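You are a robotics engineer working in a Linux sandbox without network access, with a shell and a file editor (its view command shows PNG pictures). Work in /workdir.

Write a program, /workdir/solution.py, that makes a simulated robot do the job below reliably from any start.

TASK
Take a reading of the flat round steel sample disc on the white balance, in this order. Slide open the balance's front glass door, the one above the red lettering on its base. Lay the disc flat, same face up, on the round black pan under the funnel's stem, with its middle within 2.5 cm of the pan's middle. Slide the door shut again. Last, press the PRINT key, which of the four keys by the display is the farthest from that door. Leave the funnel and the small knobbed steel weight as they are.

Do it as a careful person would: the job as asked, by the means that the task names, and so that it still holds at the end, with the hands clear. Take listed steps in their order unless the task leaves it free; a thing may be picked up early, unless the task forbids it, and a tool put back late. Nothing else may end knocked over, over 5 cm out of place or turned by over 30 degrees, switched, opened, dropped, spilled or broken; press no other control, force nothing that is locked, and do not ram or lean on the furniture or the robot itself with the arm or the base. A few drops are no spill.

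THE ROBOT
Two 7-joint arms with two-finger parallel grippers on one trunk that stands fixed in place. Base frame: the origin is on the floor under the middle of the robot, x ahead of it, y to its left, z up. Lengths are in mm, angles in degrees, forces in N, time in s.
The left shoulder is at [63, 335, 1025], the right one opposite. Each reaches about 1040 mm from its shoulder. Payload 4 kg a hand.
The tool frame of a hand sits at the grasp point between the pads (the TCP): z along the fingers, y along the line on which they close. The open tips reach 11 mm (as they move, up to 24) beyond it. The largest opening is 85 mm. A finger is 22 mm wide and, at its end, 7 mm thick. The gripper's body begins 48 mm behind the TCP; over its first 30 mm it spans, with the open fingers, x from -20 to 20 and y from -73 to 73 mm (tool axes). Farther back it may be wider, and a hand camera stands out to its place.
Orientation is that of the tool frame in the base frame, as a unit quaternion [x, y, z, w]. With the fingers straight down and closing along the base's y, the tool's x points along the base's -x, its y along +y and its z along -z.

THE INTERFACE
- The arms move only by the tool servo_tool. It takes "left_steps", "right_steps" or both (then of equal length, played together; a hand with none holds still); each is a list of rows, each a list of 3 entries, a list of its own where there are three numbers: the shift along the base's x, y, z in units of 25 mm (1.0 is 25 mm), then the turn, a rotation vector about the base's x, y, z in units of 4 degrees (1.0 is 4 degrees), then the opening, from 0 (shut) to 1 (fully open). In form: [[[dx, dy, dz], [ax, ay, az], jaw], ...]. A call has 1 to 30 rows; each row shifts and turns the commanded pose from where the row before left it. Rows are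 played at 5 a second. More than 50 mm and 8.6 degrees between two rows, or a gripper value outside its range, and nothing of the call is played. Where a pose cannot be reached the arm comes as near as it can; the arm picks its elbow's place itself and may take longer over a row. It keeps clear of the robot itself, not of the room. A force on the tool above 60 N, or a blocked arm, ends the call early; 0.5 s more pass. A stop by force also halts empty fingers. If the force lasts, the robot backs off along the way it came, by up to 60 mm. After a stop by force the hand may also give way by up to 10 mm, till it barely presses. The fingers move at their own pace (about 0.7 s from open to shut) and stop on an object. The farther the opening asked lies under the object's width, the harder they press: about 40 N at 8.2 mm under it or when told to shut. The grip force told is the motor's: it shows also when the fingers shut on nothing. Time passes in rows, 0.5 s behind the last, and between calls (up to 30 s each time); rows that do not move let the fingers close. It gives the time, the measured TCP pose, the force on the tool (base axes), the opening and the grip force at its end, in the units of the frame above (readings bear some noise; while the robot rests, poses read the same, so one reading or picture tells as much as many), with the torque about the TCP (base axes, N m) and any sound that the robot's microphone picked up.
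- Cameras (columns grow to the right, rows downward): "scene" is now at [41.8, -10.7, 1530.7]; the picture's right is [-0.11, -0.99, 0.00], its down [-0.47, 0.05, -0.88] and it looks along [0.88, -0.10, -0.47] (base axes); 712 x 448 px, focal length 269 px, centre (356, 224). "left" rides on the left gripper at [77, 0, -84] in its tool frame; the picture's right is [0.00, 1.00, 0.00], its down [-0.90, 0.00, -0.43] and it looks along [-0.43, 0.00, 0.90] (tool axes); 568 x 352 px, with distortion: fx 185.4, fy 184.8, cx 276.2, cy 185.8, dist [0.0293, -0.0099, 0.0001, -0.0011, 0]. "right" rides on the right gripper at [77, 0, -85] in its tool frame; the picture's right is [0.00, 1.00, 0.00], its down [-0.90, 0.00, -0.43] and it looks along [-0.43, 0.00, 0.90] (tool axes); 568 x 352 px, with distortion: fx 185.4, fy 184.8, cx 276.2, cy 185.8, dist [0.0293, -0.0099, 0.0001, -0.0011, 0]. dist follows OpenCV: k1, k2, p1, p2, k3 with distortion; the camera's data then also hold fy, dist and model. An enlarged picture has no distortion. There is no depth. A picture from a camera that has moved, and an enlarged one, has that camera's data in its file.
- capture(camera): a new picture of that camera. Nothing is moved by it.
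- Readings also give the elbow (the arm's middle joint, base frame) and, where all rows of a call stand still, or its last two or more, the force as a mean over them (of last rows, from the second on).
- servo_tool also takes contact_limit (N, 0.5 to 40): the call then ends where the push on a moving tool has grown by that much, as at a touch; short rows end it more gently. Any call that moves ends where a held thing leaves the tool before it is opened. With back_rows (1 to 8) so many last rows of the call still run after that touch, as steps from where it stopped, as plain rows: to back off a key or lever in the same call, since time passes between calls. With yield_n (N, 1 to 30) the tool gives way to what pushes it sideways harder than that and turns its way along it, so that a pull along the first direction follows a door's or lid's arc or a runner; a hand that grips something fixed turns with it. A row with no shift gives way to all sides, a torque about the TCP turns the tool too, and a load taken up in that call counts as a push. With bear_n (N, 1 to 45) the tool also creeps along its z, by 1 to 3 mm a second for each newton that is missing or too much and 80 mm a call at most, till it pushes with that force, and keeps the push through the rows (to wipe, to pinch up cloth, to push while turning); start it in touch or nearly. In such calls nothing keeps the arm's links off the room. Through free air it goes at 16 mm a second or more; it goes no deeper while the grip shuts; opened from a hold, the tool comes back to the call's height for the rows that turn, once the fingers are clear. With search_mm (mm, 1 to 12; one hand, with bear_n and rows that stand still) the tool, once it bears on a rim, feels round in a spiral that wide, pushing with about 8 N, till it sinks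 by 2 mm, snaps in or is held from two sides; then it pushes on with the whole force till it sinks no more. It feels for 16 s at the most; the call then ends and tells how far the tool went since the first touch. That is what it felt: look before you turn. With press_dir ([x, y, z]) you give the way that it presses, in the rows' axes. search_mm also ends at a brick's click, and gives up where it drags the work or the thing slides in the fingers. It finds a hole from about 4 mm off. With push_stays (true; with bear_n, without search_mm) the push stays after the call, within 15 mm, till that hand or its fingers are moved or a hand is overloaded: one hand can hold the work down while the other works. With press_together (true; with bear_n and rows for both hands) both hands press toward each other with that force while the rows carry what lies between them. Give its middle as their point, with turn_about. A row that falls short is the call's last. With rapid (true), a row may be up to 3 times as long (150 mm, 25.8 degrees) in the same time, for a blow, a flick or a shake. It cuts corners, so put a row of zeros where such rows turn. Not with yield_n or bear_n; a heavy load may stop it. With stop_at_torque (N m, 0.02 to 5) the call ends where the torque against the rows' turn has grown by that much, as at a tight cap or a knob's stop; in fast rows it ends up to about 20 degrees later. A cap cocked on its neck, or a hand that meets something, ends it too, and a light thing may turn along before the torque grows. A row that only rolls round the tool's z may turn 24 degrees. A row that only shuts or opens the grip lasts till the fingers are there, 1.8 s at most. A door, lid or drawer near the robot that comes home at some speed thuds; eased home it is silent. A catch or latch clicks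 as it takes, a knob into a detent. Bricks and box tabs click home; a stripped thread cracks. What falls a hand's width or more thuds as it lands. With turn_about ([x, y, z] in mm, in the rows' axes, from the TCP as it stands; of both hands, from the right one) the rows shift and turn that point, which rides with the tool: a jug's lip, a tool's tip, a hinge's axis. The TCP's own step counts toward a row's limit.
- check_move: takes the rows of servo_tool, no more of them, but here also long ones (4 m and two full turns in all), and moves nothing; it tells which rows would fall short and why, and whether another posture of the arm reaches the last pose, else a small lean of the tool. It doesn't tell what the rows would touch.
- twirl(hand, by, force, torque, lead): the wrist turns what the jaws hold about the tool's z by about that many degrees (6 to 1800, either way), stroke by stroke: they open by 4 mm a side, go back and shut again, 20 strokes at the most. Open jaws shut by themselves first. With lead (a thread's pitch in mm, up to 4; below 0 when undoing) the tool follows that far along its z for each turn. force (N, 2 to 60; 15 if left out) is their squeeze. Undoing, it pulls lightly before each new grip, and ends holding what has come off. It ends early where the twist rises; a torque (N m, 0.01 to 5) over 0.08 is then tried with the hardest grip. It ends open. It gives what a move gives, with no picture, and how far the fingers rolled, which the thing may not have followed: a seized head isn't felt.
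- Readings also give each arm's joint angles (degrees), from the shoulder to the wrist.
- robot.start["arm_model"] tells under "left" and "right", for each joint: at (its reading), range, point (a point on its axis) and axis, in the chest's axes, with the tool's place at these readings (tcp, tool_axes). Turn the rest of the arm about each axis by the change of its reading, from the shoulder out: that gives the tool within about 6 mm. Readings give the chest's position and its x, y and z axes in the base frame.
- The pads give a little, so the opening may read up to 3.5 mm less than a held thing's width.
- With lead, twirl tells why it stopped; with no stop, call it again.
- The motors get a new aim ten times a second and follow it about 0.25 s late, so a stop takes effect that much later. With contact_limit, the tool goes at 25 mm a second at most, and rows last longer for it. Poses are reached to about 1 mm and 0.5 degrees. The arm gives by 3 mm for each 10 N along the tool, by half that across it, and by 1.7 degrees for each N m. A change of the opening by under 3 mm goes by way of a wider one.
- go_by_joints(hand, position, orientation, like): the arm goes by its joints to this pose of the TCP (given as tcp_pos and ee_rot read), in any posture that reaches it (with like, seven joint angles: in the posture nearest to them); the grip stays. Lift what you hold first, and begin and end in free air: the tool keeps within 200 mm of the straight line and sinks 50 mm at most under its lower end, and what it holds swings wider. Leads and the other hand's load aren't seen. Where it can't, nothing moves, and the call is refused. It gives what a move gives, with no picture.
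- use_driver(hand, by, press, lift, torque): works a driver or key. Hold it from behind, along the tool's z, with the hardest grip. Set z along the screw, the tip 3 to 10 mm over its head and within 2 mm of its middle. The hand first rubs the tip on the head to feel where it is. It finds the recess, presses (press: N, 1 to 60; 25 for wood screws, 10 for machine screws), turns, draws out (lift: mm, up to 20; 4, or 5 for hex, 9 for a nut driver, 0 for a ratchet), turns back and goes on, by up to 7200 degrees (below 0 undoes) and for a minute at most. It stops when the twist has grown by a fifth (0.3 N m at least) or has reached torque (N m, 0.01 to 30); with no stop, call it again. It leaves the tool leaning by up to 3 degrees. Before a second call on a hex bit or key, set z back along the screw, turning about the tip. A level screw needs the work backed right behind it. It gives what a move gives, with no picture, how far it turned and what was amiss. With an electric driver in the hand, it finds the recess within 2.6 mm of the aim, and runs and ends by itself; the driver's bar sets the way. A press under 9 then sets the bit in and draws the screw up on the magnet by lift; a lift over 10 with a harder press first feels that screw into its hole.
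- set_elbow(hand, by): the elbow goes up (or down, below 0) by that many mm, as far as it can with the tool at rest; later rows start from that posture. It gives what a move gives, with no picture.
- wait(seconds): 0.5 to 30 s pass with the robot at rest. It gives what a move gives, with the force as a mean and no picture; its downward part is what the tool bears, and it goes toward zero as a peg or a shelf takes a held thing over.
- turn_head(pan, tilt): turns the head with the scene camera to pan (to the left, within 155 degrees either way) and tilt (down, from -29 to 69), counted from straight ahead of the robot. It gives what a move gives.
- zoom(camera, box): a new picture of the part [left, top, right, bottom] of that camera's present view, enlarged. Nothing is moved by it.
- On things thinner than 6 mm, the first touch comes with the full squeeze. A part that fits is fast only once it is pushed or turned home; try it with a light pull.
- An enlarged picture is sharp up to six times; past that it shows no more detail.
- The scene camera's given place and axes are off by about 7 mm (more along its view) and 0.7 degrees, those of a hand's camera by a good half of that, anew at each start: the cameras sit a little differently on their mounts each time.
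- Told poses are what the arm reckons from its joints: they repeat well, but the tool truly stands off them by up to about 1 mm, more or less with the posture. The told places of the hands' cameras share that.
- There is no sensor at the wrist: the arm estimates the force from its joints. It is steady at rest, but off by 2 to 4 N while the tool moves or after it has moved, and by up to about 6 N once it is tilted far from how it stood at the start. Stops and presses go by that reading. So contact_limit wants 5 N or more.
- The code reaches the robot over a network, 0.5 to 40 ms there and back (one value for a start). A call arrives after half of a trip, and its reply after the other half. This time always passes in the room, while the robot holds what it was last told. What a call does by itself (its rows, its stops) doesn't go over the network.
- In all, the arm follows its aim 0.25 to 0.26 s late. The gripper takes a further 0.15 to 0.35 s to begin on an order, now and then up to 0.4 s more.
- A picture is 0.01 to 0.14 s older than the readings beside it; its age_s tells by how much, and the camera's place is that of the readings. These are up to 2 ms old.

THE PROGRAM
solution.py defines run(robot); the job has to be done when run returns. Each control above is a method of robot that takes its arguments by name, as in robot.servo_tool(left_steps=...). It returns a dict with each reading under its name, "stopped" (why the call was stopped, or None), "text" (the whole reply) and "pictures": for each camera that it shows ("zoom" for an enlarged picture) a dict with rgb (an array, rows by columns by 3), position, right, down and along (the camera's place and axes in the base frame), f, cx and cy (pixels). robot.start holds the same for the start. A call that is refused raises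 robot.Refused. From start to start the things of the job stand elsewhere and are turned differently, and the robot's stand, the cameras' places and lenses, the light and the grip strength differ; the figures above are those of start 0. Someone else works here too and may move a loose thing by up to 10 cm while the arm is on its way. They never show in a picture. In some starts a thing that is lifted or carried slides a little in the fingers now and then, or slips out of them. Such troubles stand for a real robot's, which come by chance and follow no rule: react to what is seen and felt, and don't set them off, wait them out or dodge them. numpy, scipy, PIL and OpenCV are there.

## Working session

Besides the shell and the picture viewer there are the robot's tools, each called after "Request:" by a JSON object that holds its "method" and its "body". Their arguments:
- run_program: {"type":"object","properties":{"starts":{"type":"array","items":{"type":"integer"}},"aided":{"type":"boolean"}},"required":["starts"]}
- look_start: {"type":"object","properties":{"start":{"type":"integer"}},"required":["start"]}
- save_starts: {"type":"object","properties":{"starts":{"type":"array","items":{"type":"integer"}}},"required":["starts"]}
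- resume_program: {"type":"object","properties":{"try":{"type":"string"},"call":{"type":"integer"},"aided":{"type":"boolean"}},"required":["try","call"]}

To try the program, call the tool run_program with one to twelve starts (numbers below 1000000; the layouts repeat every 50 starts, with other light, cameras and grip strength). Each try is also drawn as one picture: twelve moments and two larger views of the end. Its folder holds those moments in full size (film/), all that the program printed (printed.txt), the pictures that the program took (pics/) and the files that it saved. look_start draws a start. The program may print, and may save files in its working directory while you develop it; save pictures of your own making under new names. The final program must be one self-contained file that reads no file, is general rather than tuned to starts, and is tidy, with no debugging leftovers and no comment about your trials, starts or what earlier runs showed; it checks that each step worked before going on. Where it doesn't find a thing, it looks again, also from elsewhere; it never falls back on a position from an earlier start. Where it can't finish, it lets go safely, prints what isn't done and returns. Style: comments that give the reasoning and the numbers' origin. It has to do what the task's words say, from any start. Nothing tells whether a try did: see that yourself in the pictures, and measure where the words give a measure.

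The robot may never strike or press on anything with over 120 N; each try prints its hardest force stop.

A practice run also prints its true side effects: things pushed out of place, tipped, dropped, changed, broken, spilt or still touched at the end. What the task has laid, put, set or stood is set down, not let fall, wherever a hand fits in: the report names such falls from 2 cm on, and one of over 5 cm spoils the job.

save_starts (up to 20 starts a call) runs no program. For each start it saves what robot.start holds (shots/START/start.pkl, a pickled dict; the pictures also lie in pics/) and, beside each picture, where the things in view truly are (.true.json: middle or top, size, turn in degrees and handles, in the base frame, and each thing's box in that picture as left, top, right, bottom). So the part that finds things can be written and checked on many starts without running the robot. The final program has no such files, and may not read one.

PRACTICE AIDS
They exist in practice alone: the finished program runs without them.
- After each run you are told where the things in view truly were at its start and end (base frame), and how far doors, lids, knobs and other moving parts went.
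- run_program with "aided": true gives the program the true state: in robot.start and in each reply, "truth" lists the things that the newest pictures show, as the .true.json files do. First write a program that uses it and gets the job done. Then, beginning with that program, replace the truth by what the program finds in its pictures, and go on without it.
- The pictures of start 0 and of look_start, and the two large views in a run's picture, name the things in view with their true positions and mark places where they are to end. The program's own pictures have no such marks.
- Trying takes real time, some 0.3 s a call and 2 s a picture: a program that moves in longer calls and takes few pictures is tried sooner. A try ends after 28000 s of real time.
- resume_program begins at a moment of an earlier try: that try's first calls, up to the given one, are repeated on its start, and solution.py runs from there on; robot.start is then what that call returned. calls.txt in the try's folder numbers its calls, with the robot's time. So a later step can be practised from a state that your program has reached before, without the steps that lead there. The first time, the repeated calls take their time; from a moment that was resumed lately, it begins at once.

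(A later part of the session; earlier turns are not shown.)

```bash
cd /workdir; ls; ls runs; wc -l dev/p*.py dev/spy.py; cat dev/p1_head.py
```

```text
dev
pics
runs
shots
solution.py
start0
summ.py
004_start0
005_start0
006_start0
007_start0
008_start25
009_start16
009_start2
009_start43
009_start5
009_start6
009_start7
010_start10
010_start16
010_start18
010_start2
010_start25
010_start33
010_start39
010_start42
010_start43
010_start46
010_start5
010_start7
011_start16
011_start43
  180 dev/p1_head.py
  180 dev/p2_vision.py
  138 dev/p3_hand.py
  504 dev/p4_job.py
   32 dev/pk.py
   12 dev/plan_test.py
   56 dev/spy.py
 1102 total
"""Weigh the steel sample disc: door open, disc on the pan, door shut, PRINT.

The hand cameras do all the looking. Each is first calibrated on its own
fingers; then a small edge model of the balance is fitted to its pictures.
Every contact (glass, door stops, table, pan, key) is found by a light touch.

Lengths are in mm, angles in degrees. A pose is [x, y, z, heading, bank, pitch]
of the TCP: pitch 0 has the fingers level and the camera on top, pitch 90 has
them straight down. The balance's frame has its origin on the table under the
middle of the pan, x from the front door inward, y to the left and z up.
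"""
import itertools

import cv2
import numpy as np
from scipy import ndimage
from scipy.optimize import least_squares
from scipy.signal import fftconvolve
from scipy.spatial.transform import Rotation

# The balance in its own frame, measured in enlarged pictures and by touch.
GLASS_X = -96.0                     # outer face of the front door
BAR_Y, BAR_WIDTH = -91.0, 8.0       # the door's upright handle bar, when shut
DOOR_TRAVEL = 160.0                 # it slides to the left
DOORWAY_Y = -15.0                   # middle of the 148 mm wide opening
PAN_RADIUS, PAN_Z = 69.8, 96.0
# A block, a rail and a strip on the pan leave one flat pocket near its middle
# that takes the disc; this is where the disc's middle lies in it.
POCKET = np.array([-11.0, -13.5])
PRINT_KEY = np.array([60.0, -185.0, 51.0])      # middle of its top
DISPLAY = np.array([0.1, -145.4, 61.1])         # middle of its face
PANEL_SLOPE = 16.3                  # the key panel falls away to the right
KEEP_OUT = np.array([               # lowest and highest corner of each box
    [[-111, -116, 0], [111, 150, 324]],         # glass case with lid and handles
    [[-105, -231, 0], [105, 157, 75]],          # base with key panel
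    [[-111, 150, 72], [-92, 275, 305]],         # where the open door stands out
    [[-195, 245, 0], [-90, 340, 45]],           # its mains plug
    [[-290, 370, 0], [100, 720, 225]],          # the control pendant to its left
    [[-40, -1050, 0], [400, -595, 510]]])       # the cabinet to its right
TABLE_EDGE_X = -442.0
BENCH_HEIGHT = 900.0                # a usual one; only a first guess

DISC_RADIUS, DISC_HEIGHT = 25.0, 8.0
LABEL_RADIUS = 12.0                 # the round label that marks its top face
THING_RADIUS, THING_HEIGHT = 12.0, 45.0     # allowed for the weight: 22 by 40 mm

# The robot: shoulder, link lengths and joint ranges as its arm model has them.
SHOULDER = np.array([63.0, 335.0, 1025.0])
UPPER_ARM, FOREARM, WRIST_TO_TCP = 421.0, 314.0, 310.0
PAD_HALF_WIDTH, MAX_OPENING = 11.0, 85.0
READY_JOINTS = [44, 3, 11, 74, 0, 101, -33]     # upright, elbow able to swing outward
MOUNT_SPREAD = [3, 3, 6, 0.35, 0.35, 0.35]      # a hand camera's error: mm, then degrees
LEVEL = np.array([[0, 0, 1], [0, -1, 0], [1, 0, 0]])    # tool axes at zero angles
# Balls (x, y, z, radius in the tool frame) that enclose fingers, knuckles,
# body, wrist and cameras.
HAND_BALLS = np.array(
    [[0, s * y, z, r] for s in (-1, 1) for y, z, r in
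     [(37, 10, 12), (40, -12, 14), (48, -40, 19), (54, -72, 20), (20, -60, 22)]]
    + [[0, 0, z, r] for z, r in [(-100, 39), (-140, 40), (-190, 46), (-250, 46), (-310, 55)]]
    + [[77, 0, -90, 25], [50, 0, -120, 22], [55, -40, -165, 25], [55, 40, -165, 25]], float)

# At this pitch the hand passes under the lid, while its body still clears the
# table and the pan by about 20 mm.
LOW_PITCH = 25.0
PICK_OPENING = 68.0                 # 9 mm of room on either side of the disc
HOVER = np.array([0, 0, 80.0])      # over a grasp, well above the weight
TOUCH = 6.0                         # N; the force estimate wanders by up to 4 N


class Trouble(Exception):
    """A step did not work out; the text says which."""


# ---------------------------------------------------------------- geometry

def orientation(pose):
    """The tool's axes (as columns) for a pose, or for each of many poses."""
    return Rotation.from_euler('ZXY', np.asarray(pose)[..., 3:], degrees=True).as_matrix() @ LEVEL


def pose_at(point, offset, heading, pitch, bank=0.0):
    """The pose that puts `offset` (tool frame) on `point`."""
    pose = np.r_[point, heading, bank, pitch]
    pose[:3] -= orientation(pose) @ offset
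    return pose


def from_tool(pose, points):
    return points @ orientation(pose).T + pose[:3]


def to_tool(pose, points):
    return (points - pose[:3]) @ orientation(pose)


def shifted(pose, by):
    return pose + np.r_[by, 0, 0, 0]


def sampled(poses, step, turn):
    """Poses along straight lines through `poses`, without the first one."""
    parts = []
    for a, b in zip(poses, poses[1:]):
        count = max(np.linalg.norm((b - a)[:3]) / step, np.abs((b - a)[3:]).sum() / turn, 1)
        parts.append(np.linspace(a, b, int(np.ceil(count)) + 1)[1:])
    return np.vstack(parts)


def tip_edge(opening, side):
    """Upper (side 1) or lower (side -1) edge of the fingertips, tool frame.

    The pads swing on 57.5 mm links, so they reach 11 mm past the TCP when open
    and 24 mm when shut.
    """
    reach = np.sqrt(57.5 ** 2 - (37 - (MAX_OPENING - opening) / 2) ** 2) - 33
    return np.array([side * PAD_HALF_WIDTH, 0, reach])


def disc_seat(pitch):
    """Where the middle of the disc belongs in the tool frame for a rim grasp.

    The pads' lowest edge is 1 mm over the table. The rim gets the most room for
    error in the middle of the stretch of pad that lies within 5 mm of that edge.
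    """
    slope = np.tan(np.radians(min(pitch, 89.9)))
    ahead = (min(5 * slope, 2 * PAD_HALF_WIDTH) - 5 / slope) / 2
    return (tip_edge(2 * DISC_RADIUS, -1)
            + orientation([0, 0, 0, 0, 0, pitch]).T @ [ahead, 0, DISC_HEIGHT / 2 - 1])


class Frame:
    """An upright frame: the balance's place in the base frame."""

    def __init__(self, place):
        self.origin, self.yaw = np.array(place[:3], float), float(place[3])
        self.axes = Rotation.from_euler('z', self.yaw, degrees=True).as_matrix()

    def point(self, local):
        return np.asarray(local, float) @ self.axes.T + self.origin

    def vector(self, local):
        return self.axes @ local

    def local(self, point):
        return (np.asarray(point, float) - self.origin) @ self.axes

    def pose(self, local, offset=(0, 0, 0), pitch=LOW_PITCH):
        """Facing the door, with `offset` (tool frame) on the point `local`."""
        return pose_at(self.point(local), offset, self.yaw, pitch)


def strain(side, poses):
    """How awkward the worst of these poses is for an arm: 0 is easy, 1 is too much.

    The joint angles are those of the plain elbow-up posture. The controller can
    also swing the elbow, so this only ranks choices; check_move has the last word.
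    """
    poses = np.atleast_2d(poses)
    mirror = np.array([1, -side, 1])            # the left arm is the right one mirrored
    axes = orientation(poses)
    x, z = axes[..., 0] * mirror, axes[..., 2] * mirror
    wrist = poses[:, :3] * mirror - WRIST_TO_TCP * z - SHOULDER * [1, -1, 1]
    far = np.linalg.norm(wrist, axis=1)
    cosine = (FOREARM ** 2 + far ** 2 - UPPER_ARM ** 2) / (2 * FOREARM * far)
    slope = np.arcsin(wrist[:, 2] / far) - np.arccos(np.clip(cosine, -1, 1))
    bearing = np.arctan2(wrist[:, 1], wrist[:, 0])
    forearm = np.c_[np.cos(slope) * np.cos(bearing), np.cos(slope) * np.sin(bearing), np.sin(slope)]
    across = np.c_[-np.sin(bearing), np.cos(bearing), 0 * bearing]

    def dot(a, b):
        return (a * b).sum(axis=1)

    twist = np.degrees(np.arctan2(-dot(z, across), dot(z, np.cross(across, forearm))))
    bend = np.degrees(np.arccos(np.clip(dot(z, forearm), -1, 1)))
    spin = np.degrees(np.arctan2(dot(x, np.cross(forearm, z)), dot(x, forearm)))
    return max(0.0, np.max([
        (far - 660) / 65, (330 - far) / 80,     # the elbow's range gives 243 to 735 mm
        (np.abs(twist) - 110) / 60, (bend - 95) / 25, (np.abs(spin) - 140) / 45,
        (35 - bend) / 45,                       # a straight wrist may flip over
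        (110 - wrist[:, 0] - SHOULDER[0]) / 90]))       # the trunk and head are there
```

```bash
cd /workdir; cat dev/p2_vision.py
```

```text
# ---------------------------------------------------------------- pictures

class Picture:
    """A hand camera's picture and the way from the base frame into it.

    `mount` is how far the camera truly sits from its told place: a shift and a
    turn in its own axes.
    """

    def __init__(self, data, mount):
        self.data, self.mount = data, mount
        self.position = np.array(data['position'])
        self.axes = np.array([data['right'], data['down'], data['along']])
        self.gray = cv2.GaussianBlur(data['rgb'].astype(np.float32).mean(axis=2), (0, 0), 0.8)

    def pixels(self, points, mount=None):
        mount = self.mount if mount is None else mount
        turn = Rotation.from_rotvec(mount[3:], degrees=True).as_matrix()
        seen = ((points - self.position) @ self.axes.T - mount[:3]) @ turn
        flat = seen[..., :2] / np.maximum(seen[..., 2:], 1)
        k1, k2 = self.data.get('dist', (0, 0))[:2]      # the other terms are under a pixel
        square = np.minimum((flat ** 2).sum(axis=-1, keepdims=True), 4)
        return (flat * (1 + k1 * square + k2 * square ** 2) * self.data['f']
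                + [self.data['cx'], self.data['cy']])

    def on_level(self, pixel, z):
        """Roughly the point at height `z` that is seen at a pixel."""
        ray = np.r_[pixel - [self.data['cx'], self.data['cy']], self.data['f']] @ self.axes
        return self.position + ray * (z - self.position[2]) / min(ray[2], -1)

    def at(self, pixels):
        """The brightness at these pixels; NaN outside the picture."""
        return ndimage.map_coordinates(self.gray, [pixels[..., 1], pixels[..., 0]], order=1, cval=np.nan)


def peaks(score, apart, least):
    """Indices of the local maxima over `least`, the highest first."""
    found = np.argwhere((score == ndimage.maximum_filter(score, apart)) & (score > least))
    return [tuple(index) for index in found[np.argsort(-score[tuple(found.T)])]]


# An edge is a list of short strokes (pairs of points), drawn with the darker
# side on their left as the camera sees them.

def strokes(start, end, count):
    along = np.linspace(0, 1, count)[:, None] + [0, 0.01]
    return start + np.subtract(end, start) * along[..., None]


def finger_edge(side):
    """Outline of an open finger's pad against the table: top, end and underside."""
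    y = side * 42.9
    return np.vstack([strokes([9.4, y + 5 * side, 8.9], [9.4, y + 2 * side, 8.9], 8),
                      strokes([5, y, 10], [-5, y, 10], 8),
                      strokes([-11, y, 4], [-11, y, -21], 16)])[:, ::side]


def pan_edge():
    """The far half of the pan's rim, which stands out against the case's floor."""
    angles = np.radians(np.linspace(-95, 95, 40)[:, None] + [0, 0.1])
    return np.stack([PAN_RADIUS * np.cos(angles), PAN_RADIUS * np.sin(angles), PAN_Z + 0 * angles], -1)


def display_edge():
    """Outer and inner outline of the display's red frame, 124.7 by 37.9 mm and 3.4 mm wide."""
    slope = np.radians(PANEL_SLOPE)
    panel = np.array([[1, 0, 0], [0, np.cos(slope), np.sin(slope)]])
    parts = []
    for inset, way in ((0, 1), (3.4, -1)):
        corners = np.array([[-1, -1], [1, -1], [1, 1], [-1, 1], [-1, -1]]) * ([62.35, 18.95] - np.r_[inset])
        for a, b, count in zip(corners, corners[1:], (12, 6, 12, 6)):
            margin = 5 * np.sign(b - a)
            parts.append(strokes(a + margin, b - margin, count)[:, ::way])
    return np.vstack(parts) @ panel + DISPLAY


def match_edge(picture, pixels, reach):
    """Finds an edge within `reach` pixels of where it is expected.

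    The edge is first shifted as a whole, then each stroke goes to the nearest
    step in brightness. Returns those places, their normals (zero where there is
    no step) and the share of the edge that shows.
    """
    along = pixels[:, 1] - pixels[:, 0]
    along /= np.linalg.norm(along, axis=1, keepdims=True)
    normals = along[:, ::-1] * [-1, 1]

    def rise(places, width):
        return np.nan_to_num(picture.at(places + width * normals) - picture.at(places - width * normals))

    span = np.arange(-reach, reach + 1, 2.0)
    shifts = np.stack(np.meshgrid(span, span), -1).reshape(-1, 1, 2)
    shares = np.tanh(rise(pixels[:, 0] + shifts, 2) / 20).mean(axis=1)
    places = pixels[:, 0] + shifts[shares.argmax()]
    offsets = np.arange(-4, 4.1, 0.25)
    rises = sum(rise(places + offsets[:, None, None] * normals + k * along, 1) for k in (-2, 0, 2)) / 3
    places += offsets[rises.argmax(axis=0), None] * normals
    return places, normals * (rises.max(axis=0) > 4)[:, None], shares.max()


def fit_views(views, mount, place, spread):
    """Adjusts a camera's mount and the balance's place till the edges match.

    Each view is (picture, edge, whether the edge is in the balance's frame).
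    `spread` is how uncertain the six and the four numbers are beforehand.
    Returns the new mount and place, and the share that shows of the faintest edge.
    """
    prior = np.r_[mount, place]

    def project(numbers):
        return [picture.pixels(Frame(numbers[6:]).point(edge) if on_balance else edge, numbers[:6])
                for picture, edge, on_balance in views]

    def misses(numbers):
        seen = np.vstack(project(numbers))[:, 0]
        apart = ((seen - np.vstack(places)) * np.vstack(normals)).sum(axis=1)
        # Far misses count for little. Neighbours share their errors, hence the third.
        return np.r_[np.arcsinh(apart) / 3, (numbers - prior) / spread]

    numbers = prior
    for reach in (60, 10, 2):
        places, normals, shares = zip(*[match_edge(view[0], pixels, reach)
                                        for view, pixels in zip(views, project(numbers))])
        numbers = least_squares(misses, numbers, x_scale=spread).x
    return numbers[:6], numbers[6:], min(shares)


def display_guesses(picture):
    """Pixels where pale green lies next to red, as in the display; the likeliest first."""
    rgb = picture.data['rgb'].astype(np.float32) + 10
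    rgb /= np.median(rgb[picture.gray > np.median(picture.gray)], axis=0)   # the table is white
    red, green, blue = np.moveaxis(cv2.GaussianBlur(rgb, (0, 0), 0.8), -1, 0)
    greenness = np.maximum(cv2.GaussianBlur(green - (red + blue) / 2, (0, 0), 6), 0)
    redness = cv2.GaussianBlur(np.maximum(red - green - 0.02, 0), (0, 0), 9)
    return [np.array(index[::-1]) for index in peaks(greenness * np.sqrt(redness), 41, 0)]


class Plan:
    """A picture redrawn as seen from straight above, true to scale at one height."""

    def __init__(self, picture, middle, reach, cell):
        span = np.arange(-reach, reach + cell / 2, cell)
        self.points = middle + np.stack(np.meshgrid(span, span, [0], indexing='ij'), -1)[:, :, 0]
        self.gray, self.cell = picture.at(picture.pixels(self.points)), cell
        # The change of log brightness does not depend on the exposure. It is kept
        # with its angle doubled, as shiny steel may be lighter or darker than the table.
        slope_x, slope_y = np.gradient(np.log(self.gray + 20))
        self.edges = np.nan_to_num(slope_x + 1j * slope_y) ** 2

    def roundness(self, radius):
        """For each cell, the share of a circle round it that is lined by an edge."""
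        edges = ndimage.gaussian_filter(self.edges, 1)
        edges /= ndimage.gaussian_filter(np.abs(self.edges), 1) + 0.012 ** 2    # grain is fainter
        cells = int(radius / self.cell) + 3
        x, y = np.mgrid[-cells:cells + 1, -cells:cells + 1]
        ring = np.exp(-((np.hypot(x, y) - radius / self.cell) / 0.8) ** 2)
        return fftconvolve(edges, ring / ring.sum() * np.exp(-2j * np.arctan2(y, x)), 'same').real

    def spots(self, where):
        """Points of the cells `where` that have edges of all directions close by.

        The weight's reflections score about twice the limit, stains on the table half of it.
        """
        edges, blur = self.edges * where, 7 / self.cell
        score = ndimage.gaussian_filter(np.abs(edges), blur) - np.abs(ndimage.gaussian_filter(edges, blur))
        return [self.points[index] for index in peaks(score, int(40 / self.cell), 0.035 ** 2)]


def locate_disc(picture, expected, reach):
    """The disc's middle within `reach` of where it is expected, and how well its label shows.

    Returns None and 0 unless most of a rim of the right size is seen there.
    """
    to_top = np.array([0, 0, DISC_HEIGHT / 2])
    plan = Plan(picture, expected + to_top, reach + DISC_RADIUS + 3, 0.5)
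    rim, label = plan.roundness(DISC_RADIUS - 0.4), plan.roundness(LABEL_RADIUS)   # the rim is chamfered
    best = np.unravel_index((rim + label / 2).argmax(), rim.shape)
    return (plan.points[best] - to_top, label[best]) if rim[best] > 0.65 else (None, 0)
```

```bash
cd /workdir; cat dev/p3_hand.py; cat dev/spy.py
```

```text
# ---------------------------------------------------------------- one hand

class Hand:
    """Moves one arm along straight lines, keeps its readings and works its camera."""

    def __init__(self, robot, name):
        self.robot, self.name = robot, name
        self.side = 1 if name == 'left' else -1
        self.reply = robot.start
        self.opening = min(self.width, MAX_OPENING)
        self.mount, self.calibrated = np.zeros(6), False
        # Of the headings a full turn apart, the last joint tells which one holds.
        x, y, _ = self.position - SHOULDER * [1, self.side, 1]
        heading = np.degrees(np.arctan2(y, x)) - self.side * self.reply[name + '_joint angles'][6]
        self.pose = np.r_[0, 0, 0, heading, 0, 90.0]    # the commanded pose
        self.pose = self.first_pose = self.measured()
        self.first_picture = Picture(robot.start['pictures'][name], self.mount)

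    @property
    def position(self):
        return np.array(self.reply[self.name + '_tcp_pos'])

    @property
    def width(self):
        return self.reply[self.name + '_grip_width']

    def measured(self):
        turn = Rotation.from_quat(self.reply[self.name + '_ee_rot']) * Rotation.from_matrix(LEVEL.T)
        change = turn.as_euler('ZXY', degrees=True) - self.pose[3:]
        return np.r_[self.position, self.pose[3:] + (change + 180) % 360 - 180]

    def rows(self, path):
        path = np.vstack([self.pose, path])
        turns = Rotation.from_matrix(orientation(path))
        spins = (turns[1:] * turns[:-1].inv()).as_rotvec(degrees=True)
        return [[(shift / 25).tolist(), (spin / 4).tolist(), self.opening / MAX_OPENING]
                for shift, spin in zip(np.diff(path[:, :3], axis=0), spins)]

    def play(self, path, **options):
        """Plays a row for each pose; returns why it was stopped, or None."""
        for first in range(0, len(path), 30):
            part = path[first:first + 30]
            self.reply = self.robot.servo_tool(**{self.name + '_steps': self.rows(part)}, **options)
            self.pose = part[-1]
            if self.reply['stopped']:
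                self.pose = self.measured()
                return self.reply['stopped']
        return None

    def can_follow(self, poses):
        """Asks the controller whether it would reach all of these poses in turn."""
        rows = self.rows(sampled([self.pose, *poses], 1000, 45))
        return 'fall short' not in self.robot.check_move(**{self.name + '_steps': rows})['text']

    def move(self, *poses, step=30.0):
        """Through free air, by at most `step` mm and a like turn in each row."""
        for target in poses:
            for _ in range(2):
                stopped = self.play(sampled([self.pose, target], step, min(step / 3, 8)))
                if stopped:
                    raise Trouble(f'the {self.name} hand was stopped: {stopped}')
                miss = np.linalg.norm(self.position - target[:3])
                if miss < 2:
                    break
                self.pose = self.measured()     # make up for the rest in a second go
            if miss > 8:
                raise Trouble(f'the {self.name} hand fell {miss:.0f} mm short of a pose')

    def get_ready(self):
        """Points straight down in front of the robot, in a posture that keeps off its head."""
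        pose = np.array([340, 140 * self.side, 1200, 0, 0, 90.0])
        self.move(pose)
        if np.abs(np.subtract(self.reply[self.name + '_joint angles'], READY_JOINTS)).max() > 15:
            self.reply = self.robot.go_by_joints(
                hand=self.name, position=pose[:3].tolist(), like=READY_JOINTS,
                orientation=Rotation.from_matrix(orientation(pose)).as_quat().tolist())
            self.pose = self.measured()

    def creep(self, target, step=2.0, limit=TOUCH):
        """Slowly toward `target`; returns whether a contact ended the move.

        The force estimate can jump in free air, so a stop only counts if a
        second go gets no farther.
        """
        place = None
        while self.play(sampled([self.pose, target], step, 2), contact_limit=limit):
            if place is not None and np.linalg.norm(self.position - place) < 1.5:
                return True
            place = self.position
            way = (target - self.pose)[:3]
            self.play([shifted(self.pose, -2 * way / np.linalg.norm(way))])
        return False

    def touch(self, expected, way, slack, limit=TOUCH):
        """Feels along the unit vector `way` for a surface met at the pose `expected`.

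        Returns how far past that pose it was met, or None if it was not met. The
        arm is soft (about 1 N a mm), so the aim lies well behind the surface.
        """
        target = shifted(expected, way * (slack + 1.5 * limit))
        for _ in range(3):
            stopped = self.play(sampled([self.pose, target], 2.0, 2), contact_limit=limit)
            past = (self.position - expected[:3]) @ way
            if not stopped:
                return None
            if past > -slack:
                break
            self.play([shifted(self.pose, -2 * way)])   # too early: perhaps only noise
        return past

    def grip(self, opening):
        self.opening = opening
        self.play([self.pose])

    def holds_disc(self):
        """The pads give, so the opening reads up to 3.5 mm under the disc's width."""
        return self.opening == 0 and -5 < self.width - 2 * DISC_RADIUS < 3

    def capture(self):
        return Picture(self.robot.capture(camera=self.name)['pictures'][self.name], self.mount)

    def zoom(self, points, margin):
        """An enlarged picture of these points, with `margin` pixels round them."""
        # The camera rides on the tool, so its first picture tells where they show.
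        points = from_tool(self.first_pose, to_tool(self.pose, np.reshape(points, (-1, 3))))
        pixels = self.first_picture.pixels(points, self.mount)
        size = np.array(self.first_picture.gray.shape[::-1])
        low = np.clip(pixels.min(axis=0) - margin, 0, size - 60)
        high = np.clip(pixels.max(axis=0) + margin, low + 60, size)
        reply = self.robot.zoom(camera=self.name, box=[int(edge) for edge in (*low, *high)])
        return Picture(reply['pictures']['zoom'], self.mount)

    def see_disc(self, expected, reach):
        """Looks closely for the disc within `reach` of a point; returns as locate_disc does."""
        corners = expected + (reach + DISC_RADIUS) * np.array([[1, 1, 0], [1, -1, 0], [-1, 1, 0], [-1, -1, 0]])
        return locate_disc(self.zoom(corners, 4), expected, reach)


# ---- DEV: logging only (no truth is used for decisions)
import pickle, traceback
class Spy:
    def __init__(s, robot):
        s.r=robot; s.start=robot.start; s.Refused=robot.Refused; s.truth={}; s.log=open('log.txt','w'); s.pics=[]; s.last=robot.start; s.n=0; s.job=None
        s.note(robot.start)
    def note(s,rep):
        for t in rep.get('truth') or []: s.truth[t['name']]=t
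    def say(s,*a): print('   ',*a,file=s.log,flush=True)
    def __getattr__(s,name):
        f=getattr(s.r,name)
        def g(**kw):
            rep=f(**kw); s.note(rep); s.n+=1
            st='/'.join([x.name for x in traceback.extract_stack()[-8:-1] if x.name not in('play','run','run0','<module>','g','w','<lambda>','<genexpr>')][-3:])
            if name in('servo_tool','go_by_joints'):
                h=kw.get('hand') or ('left' if 'left_steps' in kw else 'right'); s.last=rep
                p=rep[h+'_tcp_pos']
                if s.job and s.job.balance: p=s.job.balance.local(p).round(1).tolist()
                print(s.n,rep['clock'],st,h[0],len(kw.get(h+'_steps',[])),p,'F',rep[h+'_force'],'w',rep[h+'_grip_width'],'J',[int(x) for x in rep[h+'_joint angles']],rep.get('heard') or '',(rep['stopped'] or '')[:90],file=s.log,flush=True)
                if rep['stopped'] and 'as much as was asked' not in rep['stopped']: print(rep['clock'],'STOP',st,p,rep['stopped'][:70])
            elif name=='check_move':
                if 'fall short' in rep['text']: print(s.n,'check',st,rep['text'][:200],file=s.log,flush=True)
            elif name in('capture','zoom'):
                p=dict(list(rep['pictures'].values())[0]); p['rgb']=cv2.imencode('.png',p['rgb'])[1]
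                h=getattr(s.job,kw['camera'])
                p.update(tag=st,cam=kw['camera'],kind=name,call=s.n,truth={t['name']:t for t in rep.get('truth') or []},pose=h.measured(),mount=h.mount,place=s.job.balance and np.r_[s.job.balance.origin,s.job.balance.yaw])
                s.pics.append(p); d=p['truth'].get('steel sample disc')
                print(s.n,name,st,d and (d['centre'],d['tilt']) or '',file=s.log,flush=True)
            return rep
        return g
SPY=[]
def watch(owner,name,show):
    f=owner[name] if isinstance(owner,dict) else getattr(owner,name)
    def w(*a,**k):
        r=f(*a,**k); SPY[0].say(name,show(a,r)); return r
    if isinstance(owner,dict): owner[name]=w
    else: setattr(owner,name,w)
R1=lambda v: None if v is None else np.round(v,1).tolist()
watch(globals(),'locate_disc',lambda a,r:(R1(r[0]),'off',r[0] is not None and R1(r[0]-a[1]),'label',round(float(r[1]),2)))
watch(globals(),'fit_views',lambda a,r:(R1(r[0]),R1(r[1]),round(float(r[2]),2)))
watch(Job,'look_over',lambda a,r:(r,[(R1(a[0].balance.local(m)[:2]),round(q)) for m,q in a[0].things]))
watch(Job,'find_disc',lambda a,r:R1(a[0].balance.local(a[0].disc)))
watch(Job,'slide_door',lambda a,r:R1(a[0].balance.origin))
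watch(Job,'pick',lambda a,r:(r,R1(a[0].balance.origin)))
watch(Job,'plan_pick',lambda a,r:(a[0].hand.name,R1(r[0][3:]),'lift',round(r[1][0][2]-r[0][2]),r[2] is not None and (R1(a[0].balance.local(r[2][:3])),R1(r[2][3:]))))
_init=Job.__init__
def init(s,robot): _init(s,robot); robot.job=s
Job.__init__=init
run0=run
def run(robot):
    spy=Spy(robot); SPY[:]=[spy]
    try: run0(spy)
    except Exception as e: print('EXC',repr(e)[:300]); traceback.print_exc(file=spy.log)
    finally: pickle.dump(spy.pics,open('pics.pkl','wb'))
```

```bash
cd /workdir; sed -n 1,330p dev/p4_job.py
```

```text
# ---------------------------------------------------------------- the job

class Job:
    def __init__(self, robot):
        self.left, self.right = Hand(robot, 'left'), Hand(robot, 'right')
        self.hand = self.right          # the one at work; the other is parked
        self.loader = self.right        # the one that works the door and the pan
        self.balance = None
        self.bar_y = BAR_Y              # where the door's handle is now
        self.disc = None                # its middle, as last seen or felt
        self.face_up = True
        self.things = []                # (middle, radius) of other loose things on the table

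    # ---- getting about

    @staticmethod
    def parked(hand):
        """Beside the robot and above all that stands on the table."""
        return np.array([300, 570 * hand.side, 1210, 0, 0, 85.0])

    @staticmethod
    def lookout(hand):
        """Close to where the hands start, tilted so that the camera sees the table."""
        return np.array([370, 190 * hand.side, 1190, 0, 0, 42.0])

    def hub(self):
        """In front of the door and clear of everything, with bare table behind the fingers."""
        return self.balance.pose([-200, -40, 190], pitch=40)

    def clearance(self, poses):
        """The least gap between the hand and anything that stands on the table."""
        poses = np.atleast_2d(poses)
        balls = poses[:, None, :3] + HAND_BALLS[:, :3] @ orientation(poses).transpose(0, 2, 1)
        local = self.balance.local(balls)
        gaps = [np.linalg.norm(local - np.clip(local, *box), axis=-1) for box in KEEP_OUT]
        for middle, radius in self.things:
            aside = np.linalg.norm((balls - middle)[..., :2], axis=-1) - radius
            gaps.append(np.hypot(np.maximum(aside, 0), np.maximum(local[..., 2] - THING_HEIGHT, 0)))
        return (np.array(gaps) - HAND_BALLS[:, 3]).min()

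    def route_cost(self, hand, poses):
        """Awkward postures and tight spots both count; 1 or more is a poor choice."""
        poses = sampled([poses[0], *poses], 20, 10)
        gap = self.clearance(poses)
        return strain(hand.side, poses) + (np.inf if gap < 6 else max(0, 25 - gap) / 40)

    def route_to(self, target):
        """Straight to `target` if that is clear and in reach, else by a detour; or None."""
        hand = self.hand
        needed = min(15, self.clearance([hand.pose, target]) - 3)
        back = self.balance.vector([-80, 0, 60])
        for route in ([target], [self.hub(), target], [self.lookout(hand), target],
                      [shifted(hand.pose, back), shifted(target, back), target]):
            if self.clearance(sampled([hand.pose, *route], 15, 5)) >= needed and hand.can_follow(route):
                return route
        return None

    def travel(self, target):
        route = self.route_to(target)
        if route is None:
            raise Trouble(f'there is no clear way for the {self.hand.name} hand')
        self.hand.move(*route)

    def use(self, hand):
        """Parks the hand at work and brings in the other one."""
        if hand is not self.hand:
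            self.travel(self.lookout(self.hand))
            self.hand.move(self.parked(self.hand))
            self.hand = hand
            hand.get_ready()
            hand.move(self.lookout(hand))
        if not hand.calibrated:
            self.calibrate()

    def back_off(self):
        """Draws the hand straight out of the case or off the door, then up from the table."""
        hand, balance = self.hand, self.balance
        x, y, z = balance.local(hand.pose[:3])
        if x > -135 and -231 < y < 275 and z > 60:
            hand.move(balance.pose([x - 35, y, z + 6], pitch=hand.pose[5]), step=6)
            hand.move(balance.pose([min(x - 35, -150), y, z + 16], pitch=hand.pose[5]), step=15)
        elif z < 100:
            hand.move(shifted(hand.pose, [0, 0, 100 - z]), step=15)

    # ---- looking

    def find_balance(self):
        """Picks out the display by its colours and confirms it by its frame."""
        hand = self.hand
        for change in ([0, 0, 0, 0, 0, 0], [-30, -200, 30, 0, 0, -5], [-30, 180, 30, 0, 0, -5]):
            hand.move(self.lookout(hand) + change)
            picture = hand.capture()
            for pixel in display_guesses(picture)[:3]:
                middle = picture.on_level(pixel, BENCH_HEIGHT + DISPLAY[2])
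                places = [np.r_[middle - Frame([0, 0, 0, yaw]).point(DISPLAY), yaw] for yaw in range(-18, 19, 6)]
                edges = [Frame(place).point(display_edge()) for place in places]
                close = hand.zoom(edges, 35)
                best = np.argmax([match_edge(close, close.pixels(edge), 60)[2] for edge in edges])
                _, place, share = fit_views([(close, display_edge(), True)], hand.mount, places[best],
                                            np.r_[np.divide(MOUNT_SPREAD, 100), 50, 50, 30, 10])
                if share > 0.8:
                    self.balance = Frame(place)
                    return
        raise Trouble('the balance was not found')

    def calibrate(self):
        """Measures the camera's mount on the hand's own fingers and on the balance.

        With the first hand, this also refines the balance's place.
        """
        hand, balance = self.hand, self.balance
        first = not (self.left.calibrated or self.right.calibrated)
        for change in ([0, 0, 0], [-30, 25, 10], [-20, -25, 30]):
            views = []
            if first:
                self.travel(shifted(balance.pose([-190, -190, 170], pitch=40), change))
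                views.append((hand.zoom(balance.point(display_edge()), 15), display_edge(), True))
            self.travel(shifted(self.hub(), change))
            views.append((hand.zoom(balance.point(pan_edge()), 30), pan_edge(), True))
            fingers = [from_tool(hand.measured(), finger_edge(side)) for side in (-1, 1)]
            picture = hand.zoom(fingers, 25)
            views += [(picture, finger, False) for finger in fingers]
            spread = [15, 15, 15, 3] if first else [0.5, 0.5, 0.5, 0.1]
            mount, place, share = fit_views(views, np.zeros(6), np.r_[balance.origin, balance.yaw],
                                            np.r_[MOUNT_SPREAD, spread])
            if share > 0.6:
                hand.mount, hand.calibrated = mount, True
                if first:
                    self.balance = Frame(place)
                return
        raise Trouble(f'the {hand.name} camera could not make out the fingers and the balance')

    def bare_table(self, picture, points):
        """Which points the camera sees against the table, with no finger or box in the way."""
        eye, balance = picture.position, self.balance

        def crossing(z):
            return balance.local(eye + (points - eye) * (balance.origin[2] + z - eye[2]) / (points - eye)[..., 2:])

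        bare = (crossing(0)[..., 0] > TABLE_EDGE_X + 8) & (crossing(0)[..., 0] < 100)
        for z in np.linspace(0, min(320, balance.local(eye)[2] - 20), 12):
            local = crossing(z)
            for low, high in KEEP_OUT:
                bare &= ((local < low - 10) | (local > high + 10)).any(axis=-1)
        # Where the line of sight passes the upper side of the open fingers.
        eye, sight = to_tool(self.hand.pose, eye), (points - eye) @ orientation(self.hand.pose)
        _, y, z = np.moveaxis(eye + sight * (PAD_HALF_WIDTH - eye[0]) / np.minimum(sight[..., :1], -1), -1, 0)
        return bare & ((z > 16) | ((z > -30) & (np.abs(y) < 27)) | (np.abs(y) > 85 - 1.5 * z))

    def look_over(self, aim):
        """Looks down on the table round `aim`, notes what stands there; returns whether the disc is seen."""
        hand, balance = self.hand, self.balance
        options = []
        for pitch in (90, 75, 60, 45):
            # This puts the aim amid the part of the picture that the fingers leave free.
            pose = pose_at(np.r_[aim[:2], balance.origin[2]], [27, 0, 290], balance.yaw, pitch)
            pose[0] = max(pose[0], 330)                         # off the robot's head
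            pose[1] = hand.side * max(hand.side * pose[1], -65)     # the wide lens sees the rest
            options.append((max(self.route_cost(hand, [pose]), 0.4) - pitch / 100, pose))
        routes = (self.route_to(pose) for cost, pose in sorted(options, key=lambda option: option[0]) if cost < 2)
        route = next(filter(None, routes), None)
        if route is None:
            return False
        hand.move(*route)
        hand.grip(MAX_OPENING)
        picture = hand.capture()

        plan = Plan(picture, balance.point([-200, -200, DISC_HEIGHT]), 550, 2.0)
        near_bare = ndimage.binary_dilation(self.bare_table(picture, plan.points), iterations=5)
        disc = None
        for index in peaks(plan.roundness(DISC_RADIUS) * near_bare, 21, 0.45)[:3]:
            disc, label = hand.see_disc(plan.points[index] - [0, 0, DISC_HEIGHT / 2], 20)
            if disc is not None:
                self.disc, self.face_up = disc, label > 0.3
                break

        # The weight shows most at its shoulder and knob, about 28 mm up.
        plan = Plan(picture, balance.point([-200, -200, 28]), 550, 2.0)
        eye = picture.position
        bare = self.bare_table(picture, plan.points) & ~np.isnan(plan.gray)
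        self.things = [(middle, radius) for middle, radius in self.things
                       if not self.bare_table(picture, middle) or np.isnan(picture.at(picture.pixels(middle[None])))]
        if disc is not None:
            behind = eye + (plan.points - eye) * (disc - eye)[2] / (plan.points - eye)[..., 2:]
            bare &= np.linalg.norm(behind - disc, axis=-1) > DISC_RADIUS + 9
        for middle in plan.spots(bare):
            slant = np.linalg.norm((middle - eye)[:2]) / (eye - middle)[2]
            self.things.append((middle, THING_RADIUS + 12 * slant))
        return disc is not None

    def look_at_pan(self):
        """Returns whether the disc lies on the pan. It is measured against the pan's own rim."""
        hand, balance = self.hand, self.balance
        self.travel(balance.pose([-150, DOORWAY_Y, 150]))
        whole_pan = balance.point(np.vstack([pan_edge(), pan_edge() * [-1, 1, 1]]))
        picture = hand.zoom(whole_pan, 12)
        _, place, _ = fit_views([(picture, pan_edge(), True)], hand.mount, np.r_[balance.origin, balance.yaw],
                                np.r_[np.divide(MOUNT_SPREAD, 100), 3, 3, 0.1, 0.1])
        disc, label = locate_disc(picture, Frame(place).point([0, 0, PAN_Z + DISC_HEIGHT / 2]), PAN_RADIUS)
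        if disc is not None:
            self.disc, self.face_up = balance.point(Frame(place).local(disc)), label > 0.3
        return disc is not None

    def find_disc(self):
        """Looks where the disc was last, then all over the table, then with the other hand."""
        balance = self.balance
        aims = [balance.point([x, y, 0]) for x, y in ((-240, -100), (-220, -400), (-280, 130), (-60, -420))]
        if self.disc is not None:
            if balance.local(self.disc)[2] > 60 and self.look_at_pan():
                return
            aims.insert(0, self.disc)
        for hand in (self.hand, self.left if self.hand is self.right else self.right):
            self.use(hand)
            for aim in aims:
                if self.look_over(aim):
                    # What stands round the disc is best seen from right above it.
                    if np.linalg.norm((self.disc - aim)[:2]) > 130:
                        self.look_over(self.disc)
                    return
            if self.look_at_pan():
                return
        raise Trouble('the disc was not found')

    # ---- the balance and its door

    def survey(self):
        self.left.move(self.parked(self.left))
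        self.right.get_ready()
        self.find_balance()
        self.calibrate()
        # The right arm comes in from the side, with its wrist well bent. Only
        # where that is a stretch for it is the left one the better choice.
        work = [self.balance.pose(point) for point in ([-45, DOORWAY_Y, 115], [-170, DOORWAY_Y, 20],
                                                       [-120, BAR_Y, 160], [-120, BAR_Y + DOOR_TRAVEL, 160])]
        if strain(self.right.side, work) > max(0.9, strain(self.left.side, work)):
            self.loader = self.left

    def slide_door(self, end):
        """Straddles the handle bar loosely and pushes it to the stop at y = `end`."""
        self.use(self.loader)
        hand, balance = self.hand, self.balance
        opening = 24.0
        play = (opening - BAR_WIDTH) / 2
        sign = 1 if end > BAR_Y else -1
        inward, way = balance.vector([1, 0, 0]), balance.vector([0, sign, 0])
        on_glass = balance.pose([GLASS_X, self.bar_y, 160], tip_edge(opening, 1))
        self.travel(shifted(on_glass, -45 * inward))
        hand.grip(opening)
        hand.move(shifted(on_glass, -22 * inward))
        # The bar stands out 14 mm: a finger that lands on it stops that much early.
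        deeper = hand.touch(on_glass, inward, slack=5)
        if deeper is None or abs(deeper) > 5:
            raise Trouble('the door glass is not where it was seen')
        hand.move(shifted(hand.pose, -3.5 * inward))
        at_stop = shifted(hand.pose, (abs(end - self.bar_y) + play) * way)
        stuck = (abs(end - self.bar_y) > 12
                 and hand.creep(shifted(at_stop, -12 * way), step=5, limit=2 * TOUCH))
        farther = None if stuck else hand.touch(at_stop, way, slack=5, limit=8)
        if farther is None or abs(farther) > 6:
            if stuck or farther is not None:
                self.bar_y = balance.local(hand.position)[1] - sign * play
            raise Trouble('the door did not come to its stop')
        # Both touches are surer than the pictures were.
        self.bar_y = end
        balance.origin += deeper * inward + farther * way
        hand.move(shifted(hand.pose, -(play - 1) * way))
        self.back_off()

    # ---- the disc

    def grasp_pose(self, disc, heading, pitch):
        return pose_at(disc, disc_seat(pitch), self.balance.yaw + heading, pitch)

    def carry_route(self, grasp, goal):
        """From over `grasp` to over `goal`, round the balance's base and as low as is clear."""
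        start, end = self.balance.local([grasp[:3], goal[:3]])
        corner = shifted(grasp, self.balance.vector([min(0, end[0] - start[0]), 0, 0]))
        for lift in (15, THING_HEIGHT + 20):
            route = [shifted(pose, [0, 0, lift]) for pose in (grasp, corner, goal)]
            if self.clearance(sampled(route, 15, 5)) > min(15, self.clearance([grasp, goal])):
                break
        return route

    def set_down_pose(self, hand, pitch):
        """Where `hand` best lays the disc for a low grasp by the loader: (cost, pose)."""
        options = []
        for x, y in itertools.product((-165, -190, -215), (0, 50, -50)):
            spot = self.balance.point([x, DOORWAY_Y + y, DISC_HEIGHT / 2])
            if np.linalg.norm(spot - self.disc) > 25:
                low = self.grasp_pose(spot, 0, LOW_PITCH)
                later = self.route_cost(self.loader, [shifted(low, HOVER), low])
                for heading in (0, -30, 30, -60, 60):
                    pose = self.grasp_pose(spot, heading, pitch)
                    now = self.route_cost(hand, [shifted(pose, HOVER), pose])
                    options.append((max(now, later) + abs(y) / 1000, pose))
        return min(options, key=lambda option: option[0])

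    def plan_pick(self):
        """Chooses hand, grasp, carrying route and (if it needs one) a set-down pose.

        Only a low grasp fits through the door. Where the robot's trunk or the
        weight is in the way of that, the disc is first moved, by any grasp, to
        a spot in front of the door.
        """
        doorstep = self.balance.point([-165, DOORWAY_Y, DISC_HEIGHT / 2])
        plans = []
        for hand, pitch in itertools.product((self.right, self.left), (LOW_PITCH, 45, 65, 90)):
            direct = hand is self.loader and pitch == LOW_PITCH
            if direct:
                extra, goal = 0.0, self.grasp_pose(doorstep, 0, pitch)
            else:
                cost, goal = self.set_down_pose(hand, pitch)
                extra = 0.5 + cost / 2 + 0.3 * (hand is not self.loader)
            for heading in range(-120, 121, 15):
                grasp = self.grasp_pose(self.disc, heading, pitch)
                route = self.carry_route(grasp, goal)
                cost = extra + abs(heading) / 400 + self.route_cost(hand, [shifted(grasp, HOVER), grasp, *route])
                plans.append((cost, hand, grasp, route, None if direct else goal))
        for cost, hand, grasp, route, goal in sorted(plans, key=lambda plan: plan[0])[:25]:
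            if cost < 3:
                self.use(hand)
                approach = self.route_to(shifted(grasp, HOVER))
                if approach and hand.can_follow([*approach, grasp, *route]):
                    hand.move(*approach)
                    return grasp, route, goal
        raise Trouble('no grasp reaches the disc')

    def pick(self, grasp):
```

```bash
cd /workdir; sed -n 331,800p dev/p4_job.py
```

```text
        """From over `grasp`, takes the disc by its rim. Returns False if it is not as planned."""
        hand = self.hand
        hand.grip(PICK_OPENING)
        # Someone may move the disc, so it is seen again at each stage.
        for height, allowed in ((HOVER[2], 15), (12, 6)):
            if hand.creep(shifted(grasp, [0, 0, height]), step=5, limit=2 * TOUCH):
                return False
            disc, _ = hand.see_disc(self.disc, allowed + 5)
            if disc is None or np.linalg.norm(disc - self.disc) > allowed:
                return False
            grasp, self.disc = shifted(grasp, disc - self.disc), disc
        # The pads swing forward as they shut, which also brings them lower.
        dip = (tip_edge(2 * DISC_RADIUS, -1) - tip_edge(PICK_OPENING, -1))[2] * np.sin(np.radians(grasp[5]))
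        hand.move(shifted(grasp, [0, 0, 8]), step=10)
        lower = hand.touch(shifted(grasp, [0, 0, -1 - dip]), np.array([0, 0, -1.0]), slack=4.5)
        if lower is None or abs(lower) > 4.5:
            return False
        self.balance.origin[2] -= lower
        self.disc[2] -= lower
        hand.move(shifted(hand.pose, [0, 0, dip + 1.5]))
        disc, _ = hand.see_disc(self.disc, 10)
        if disc is None or np.linalg.norm(disc - self.disc) > 4.5:
            return False
        hand.grip(0)
        if not hand.holds_disc():
            hand.grip(PICK_OPENING)
        return hand.holds_disc()

    def carry(self, *poses, step=15.0):
        """Moves with the disc; returns whether it is still held."""
        hand = self.hand
        for pose in poses:
            try:
                hand.move(pose, step=step)
            except Trouble:
                if hand.holds_disc():
                    raise
            self.disc = from_tool(hand.pose, disc_seat(hand.pose[5]))
            if not hand.holds_disc():
                return False
        return True

    def lay_down(self, pose):
        """Lowers the disc to `pose`, or till it bears on something, and lets go."""
        hand = self.hand
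        if hand.creep(pose, step=1.5, limit=5):
            hand.play([shifted(hand.pose, [0, 0, 1.5])])
        self.disc = from_tool(hand.pose, disc_seat(hand.pose[5]))
        hand.grip(2 * DISC_RADIUS + 8)

    def put_back(self):
        """Lays the held disc on the table in front of the door."""
        self.disc = from_tool(self.hand.pose, disc_seat(self.hand.pose[5])) + [0, 0, 30]
        _, pose = self.set_down_pose(self.hand, self.hand.pose[5])
        above = np.r_[pose[:2], max(self.hand.pose[2], pose[2] + 25), pose[3:]]
        if self.carry(above, shifted(pose, [0, 0, 25])):
            self.lay_down(shifted(pose, [0, 0, -1]))

    def put_on_pan(self):
        """Carries the held disc through the doorway and lays it on the pan's front.

        In the pocket itself the block would leave no room for the left finger.
        """
        hand, balance = self.hand, self.balance
        seat, height = disc_seat(LOW_PITCH), PAN_Z + DISC_HEIGHT / 2
        if not self.carry(balance.pose([-150, DOORWAY_Y, height + 11], seat)):
            return
        # A disc that has slid or tipped in the fingers might catch on the pan's edge.
        disc, _ = hand.see_disc(self.disc, 10)
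        if disc is None or np.linalg.norm(disc - self.disc) > 5:
            return self.put_back()
        over = balance.pose([-36, DOORWAY_Y, height + 9], seat)
        if self.carry(over):
            self.lay_down(shifted(over, [0, 0, -9.5]))

    def seat_disc(self):
        """Slides the disc into the pocket with the tips of the nearly shut fingers.

        Two tips 16 mm apart keep the disc centred, with its middle 23.5 mm ahead
        of their lower edge. That edge stays 3.5 mm over the pan, above the strip.
        """
        hand, balance = self.hand, self.balance
        opening, lead = 16.0, 23.5
        edge = tip_edge(opening, -1)
        x, y, _ = balance.local(self.disc)
        hand.grip(opening)
        y = np.clip(y, DOORWAY_Y - 6, DOORWAY_Y + 6)
        hand.move(balance.pose([x - lead - 25, y, PAN_Z + 12], edge), step=15)
        hand.move(balance.pose([x - lead - 6, y, PAN_Z + 3.5], edge), step=6)
        hand.creep(balance.pose([POCKET[0] + 1 - lead, POCKET[1] - 1, PAN_Z + 3.5], edge), limit=5)

    def load_disc(self):
        """Looks, then does whatever brings the disc nearer to the pocket, until it is there."""
        for _ in range(14):
            self.find_disc()
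            x, y, z = self.balance.local(self.disc)
            if not self.face_up:
                raise Trouble('the disc lies with its label down')
            if z > PAN_Z:
                # Short of x = -15 its edge would still ride on the strip.
                if x > -14 and np.hypot(x, y) < 22:
                    return
                self.use(self.loader)
                self.seat_disc()
            else:
                grasp, route, goal = self.plan_pick()
                if self.pick(grasp) and self.carry(*route):
                    if goal is None:
                        self.put_on_pan()
                    else:
                        self.lay_down(shifted(goal, [0, 0, -1]))
            self.back_off()
        raise Trouble('the disc did not come to lie in the middle of the pan')

    # ---- the key

    def press_print(self):
        """Presses with the lower edge of the shut fingertips, laid along the panel."""
        balance = self.balance
        slope = np.radians(PANEL_SLOPE)
        down = balance.vector([0, np.sin(slope), -np.cos(slope)])
        # Flatter approaches reach farther; turned to the left they stay off the case.
        poses = [pose_at(balance.point(PRINT_KEY), tip_edge(0, -1), balance.yaw + heading, pitch, PANEL_SLOPE)
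                 for heading, pitch in ((0, 60), (0, 50), (3, 42), (6, 35), (10, 28), (14, 22))]
        hand, on_key = min(itertools.product((self.right, self.left), poses),
                           key=lambda option: strain(option[0].side, [shifted(option[1], -50 * down), option[1]]))
        self.use(hand)
        over = shifted(on_key, -45 * down)
        outside = shifted(over, balance.vector([-190, -25, 30]))
        self.travel(outside)
        hand.grip(0)
        hand.move(over, step=20)
        hand.move(shifted(on_key, -7 * down), step=10)
        clicked = False
        for depth in (4, 8, 12):        # the key goes 2 mm; the rest is the arm's give
            hand.play(sampled([hand.pose, shifted(on_key, depth * down)], 1.5, 2), contact_limit=8)
            clicked = 'click' in str(hand.reply.get('heard'))
            if clicked:
                break
        hand.move(over, outside, step=20)
        if not clicked:
            raise Trouble('the PRINT key did not click')

    def recover(self):
        """After a failed step: the hand clear of the balance and the disc not in it."""
        if self.balance is not None:
            self.back_off()
            if self.hand.holds_disc():
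                self.put_back()
                self.back_off()


def run(robot):
    job = Job(robot)
    steps = [('find the balance', job.survey),
             ('open the door', lambda: job.slide_door(BAR_Y + DOOR_TRAVEL)),
             ('lay the disc on the pan', job.load_disc),
             ('shut the door', lambda: job.slide_door(BAR_Y)),
             ('press PRINT', job.press_print)]
    failures = 0
    while steps and failures < 3:
        name, step = steps[0]
        try:
            step()
            steps.pop(0)
        except (Trouble, robot.Refused) as trouble:
            print(f'Could not {name}: {trouble}.')
            failures += 1
            try:
                job.recover()
            except (Trouble, robot.Refused) as second:
                print(f'Could not clear the hand: {second}.')
                break
    print('Not done: ' + ', '.join(name for name, _ in steps) + '.' if steps else 'Done.')
```

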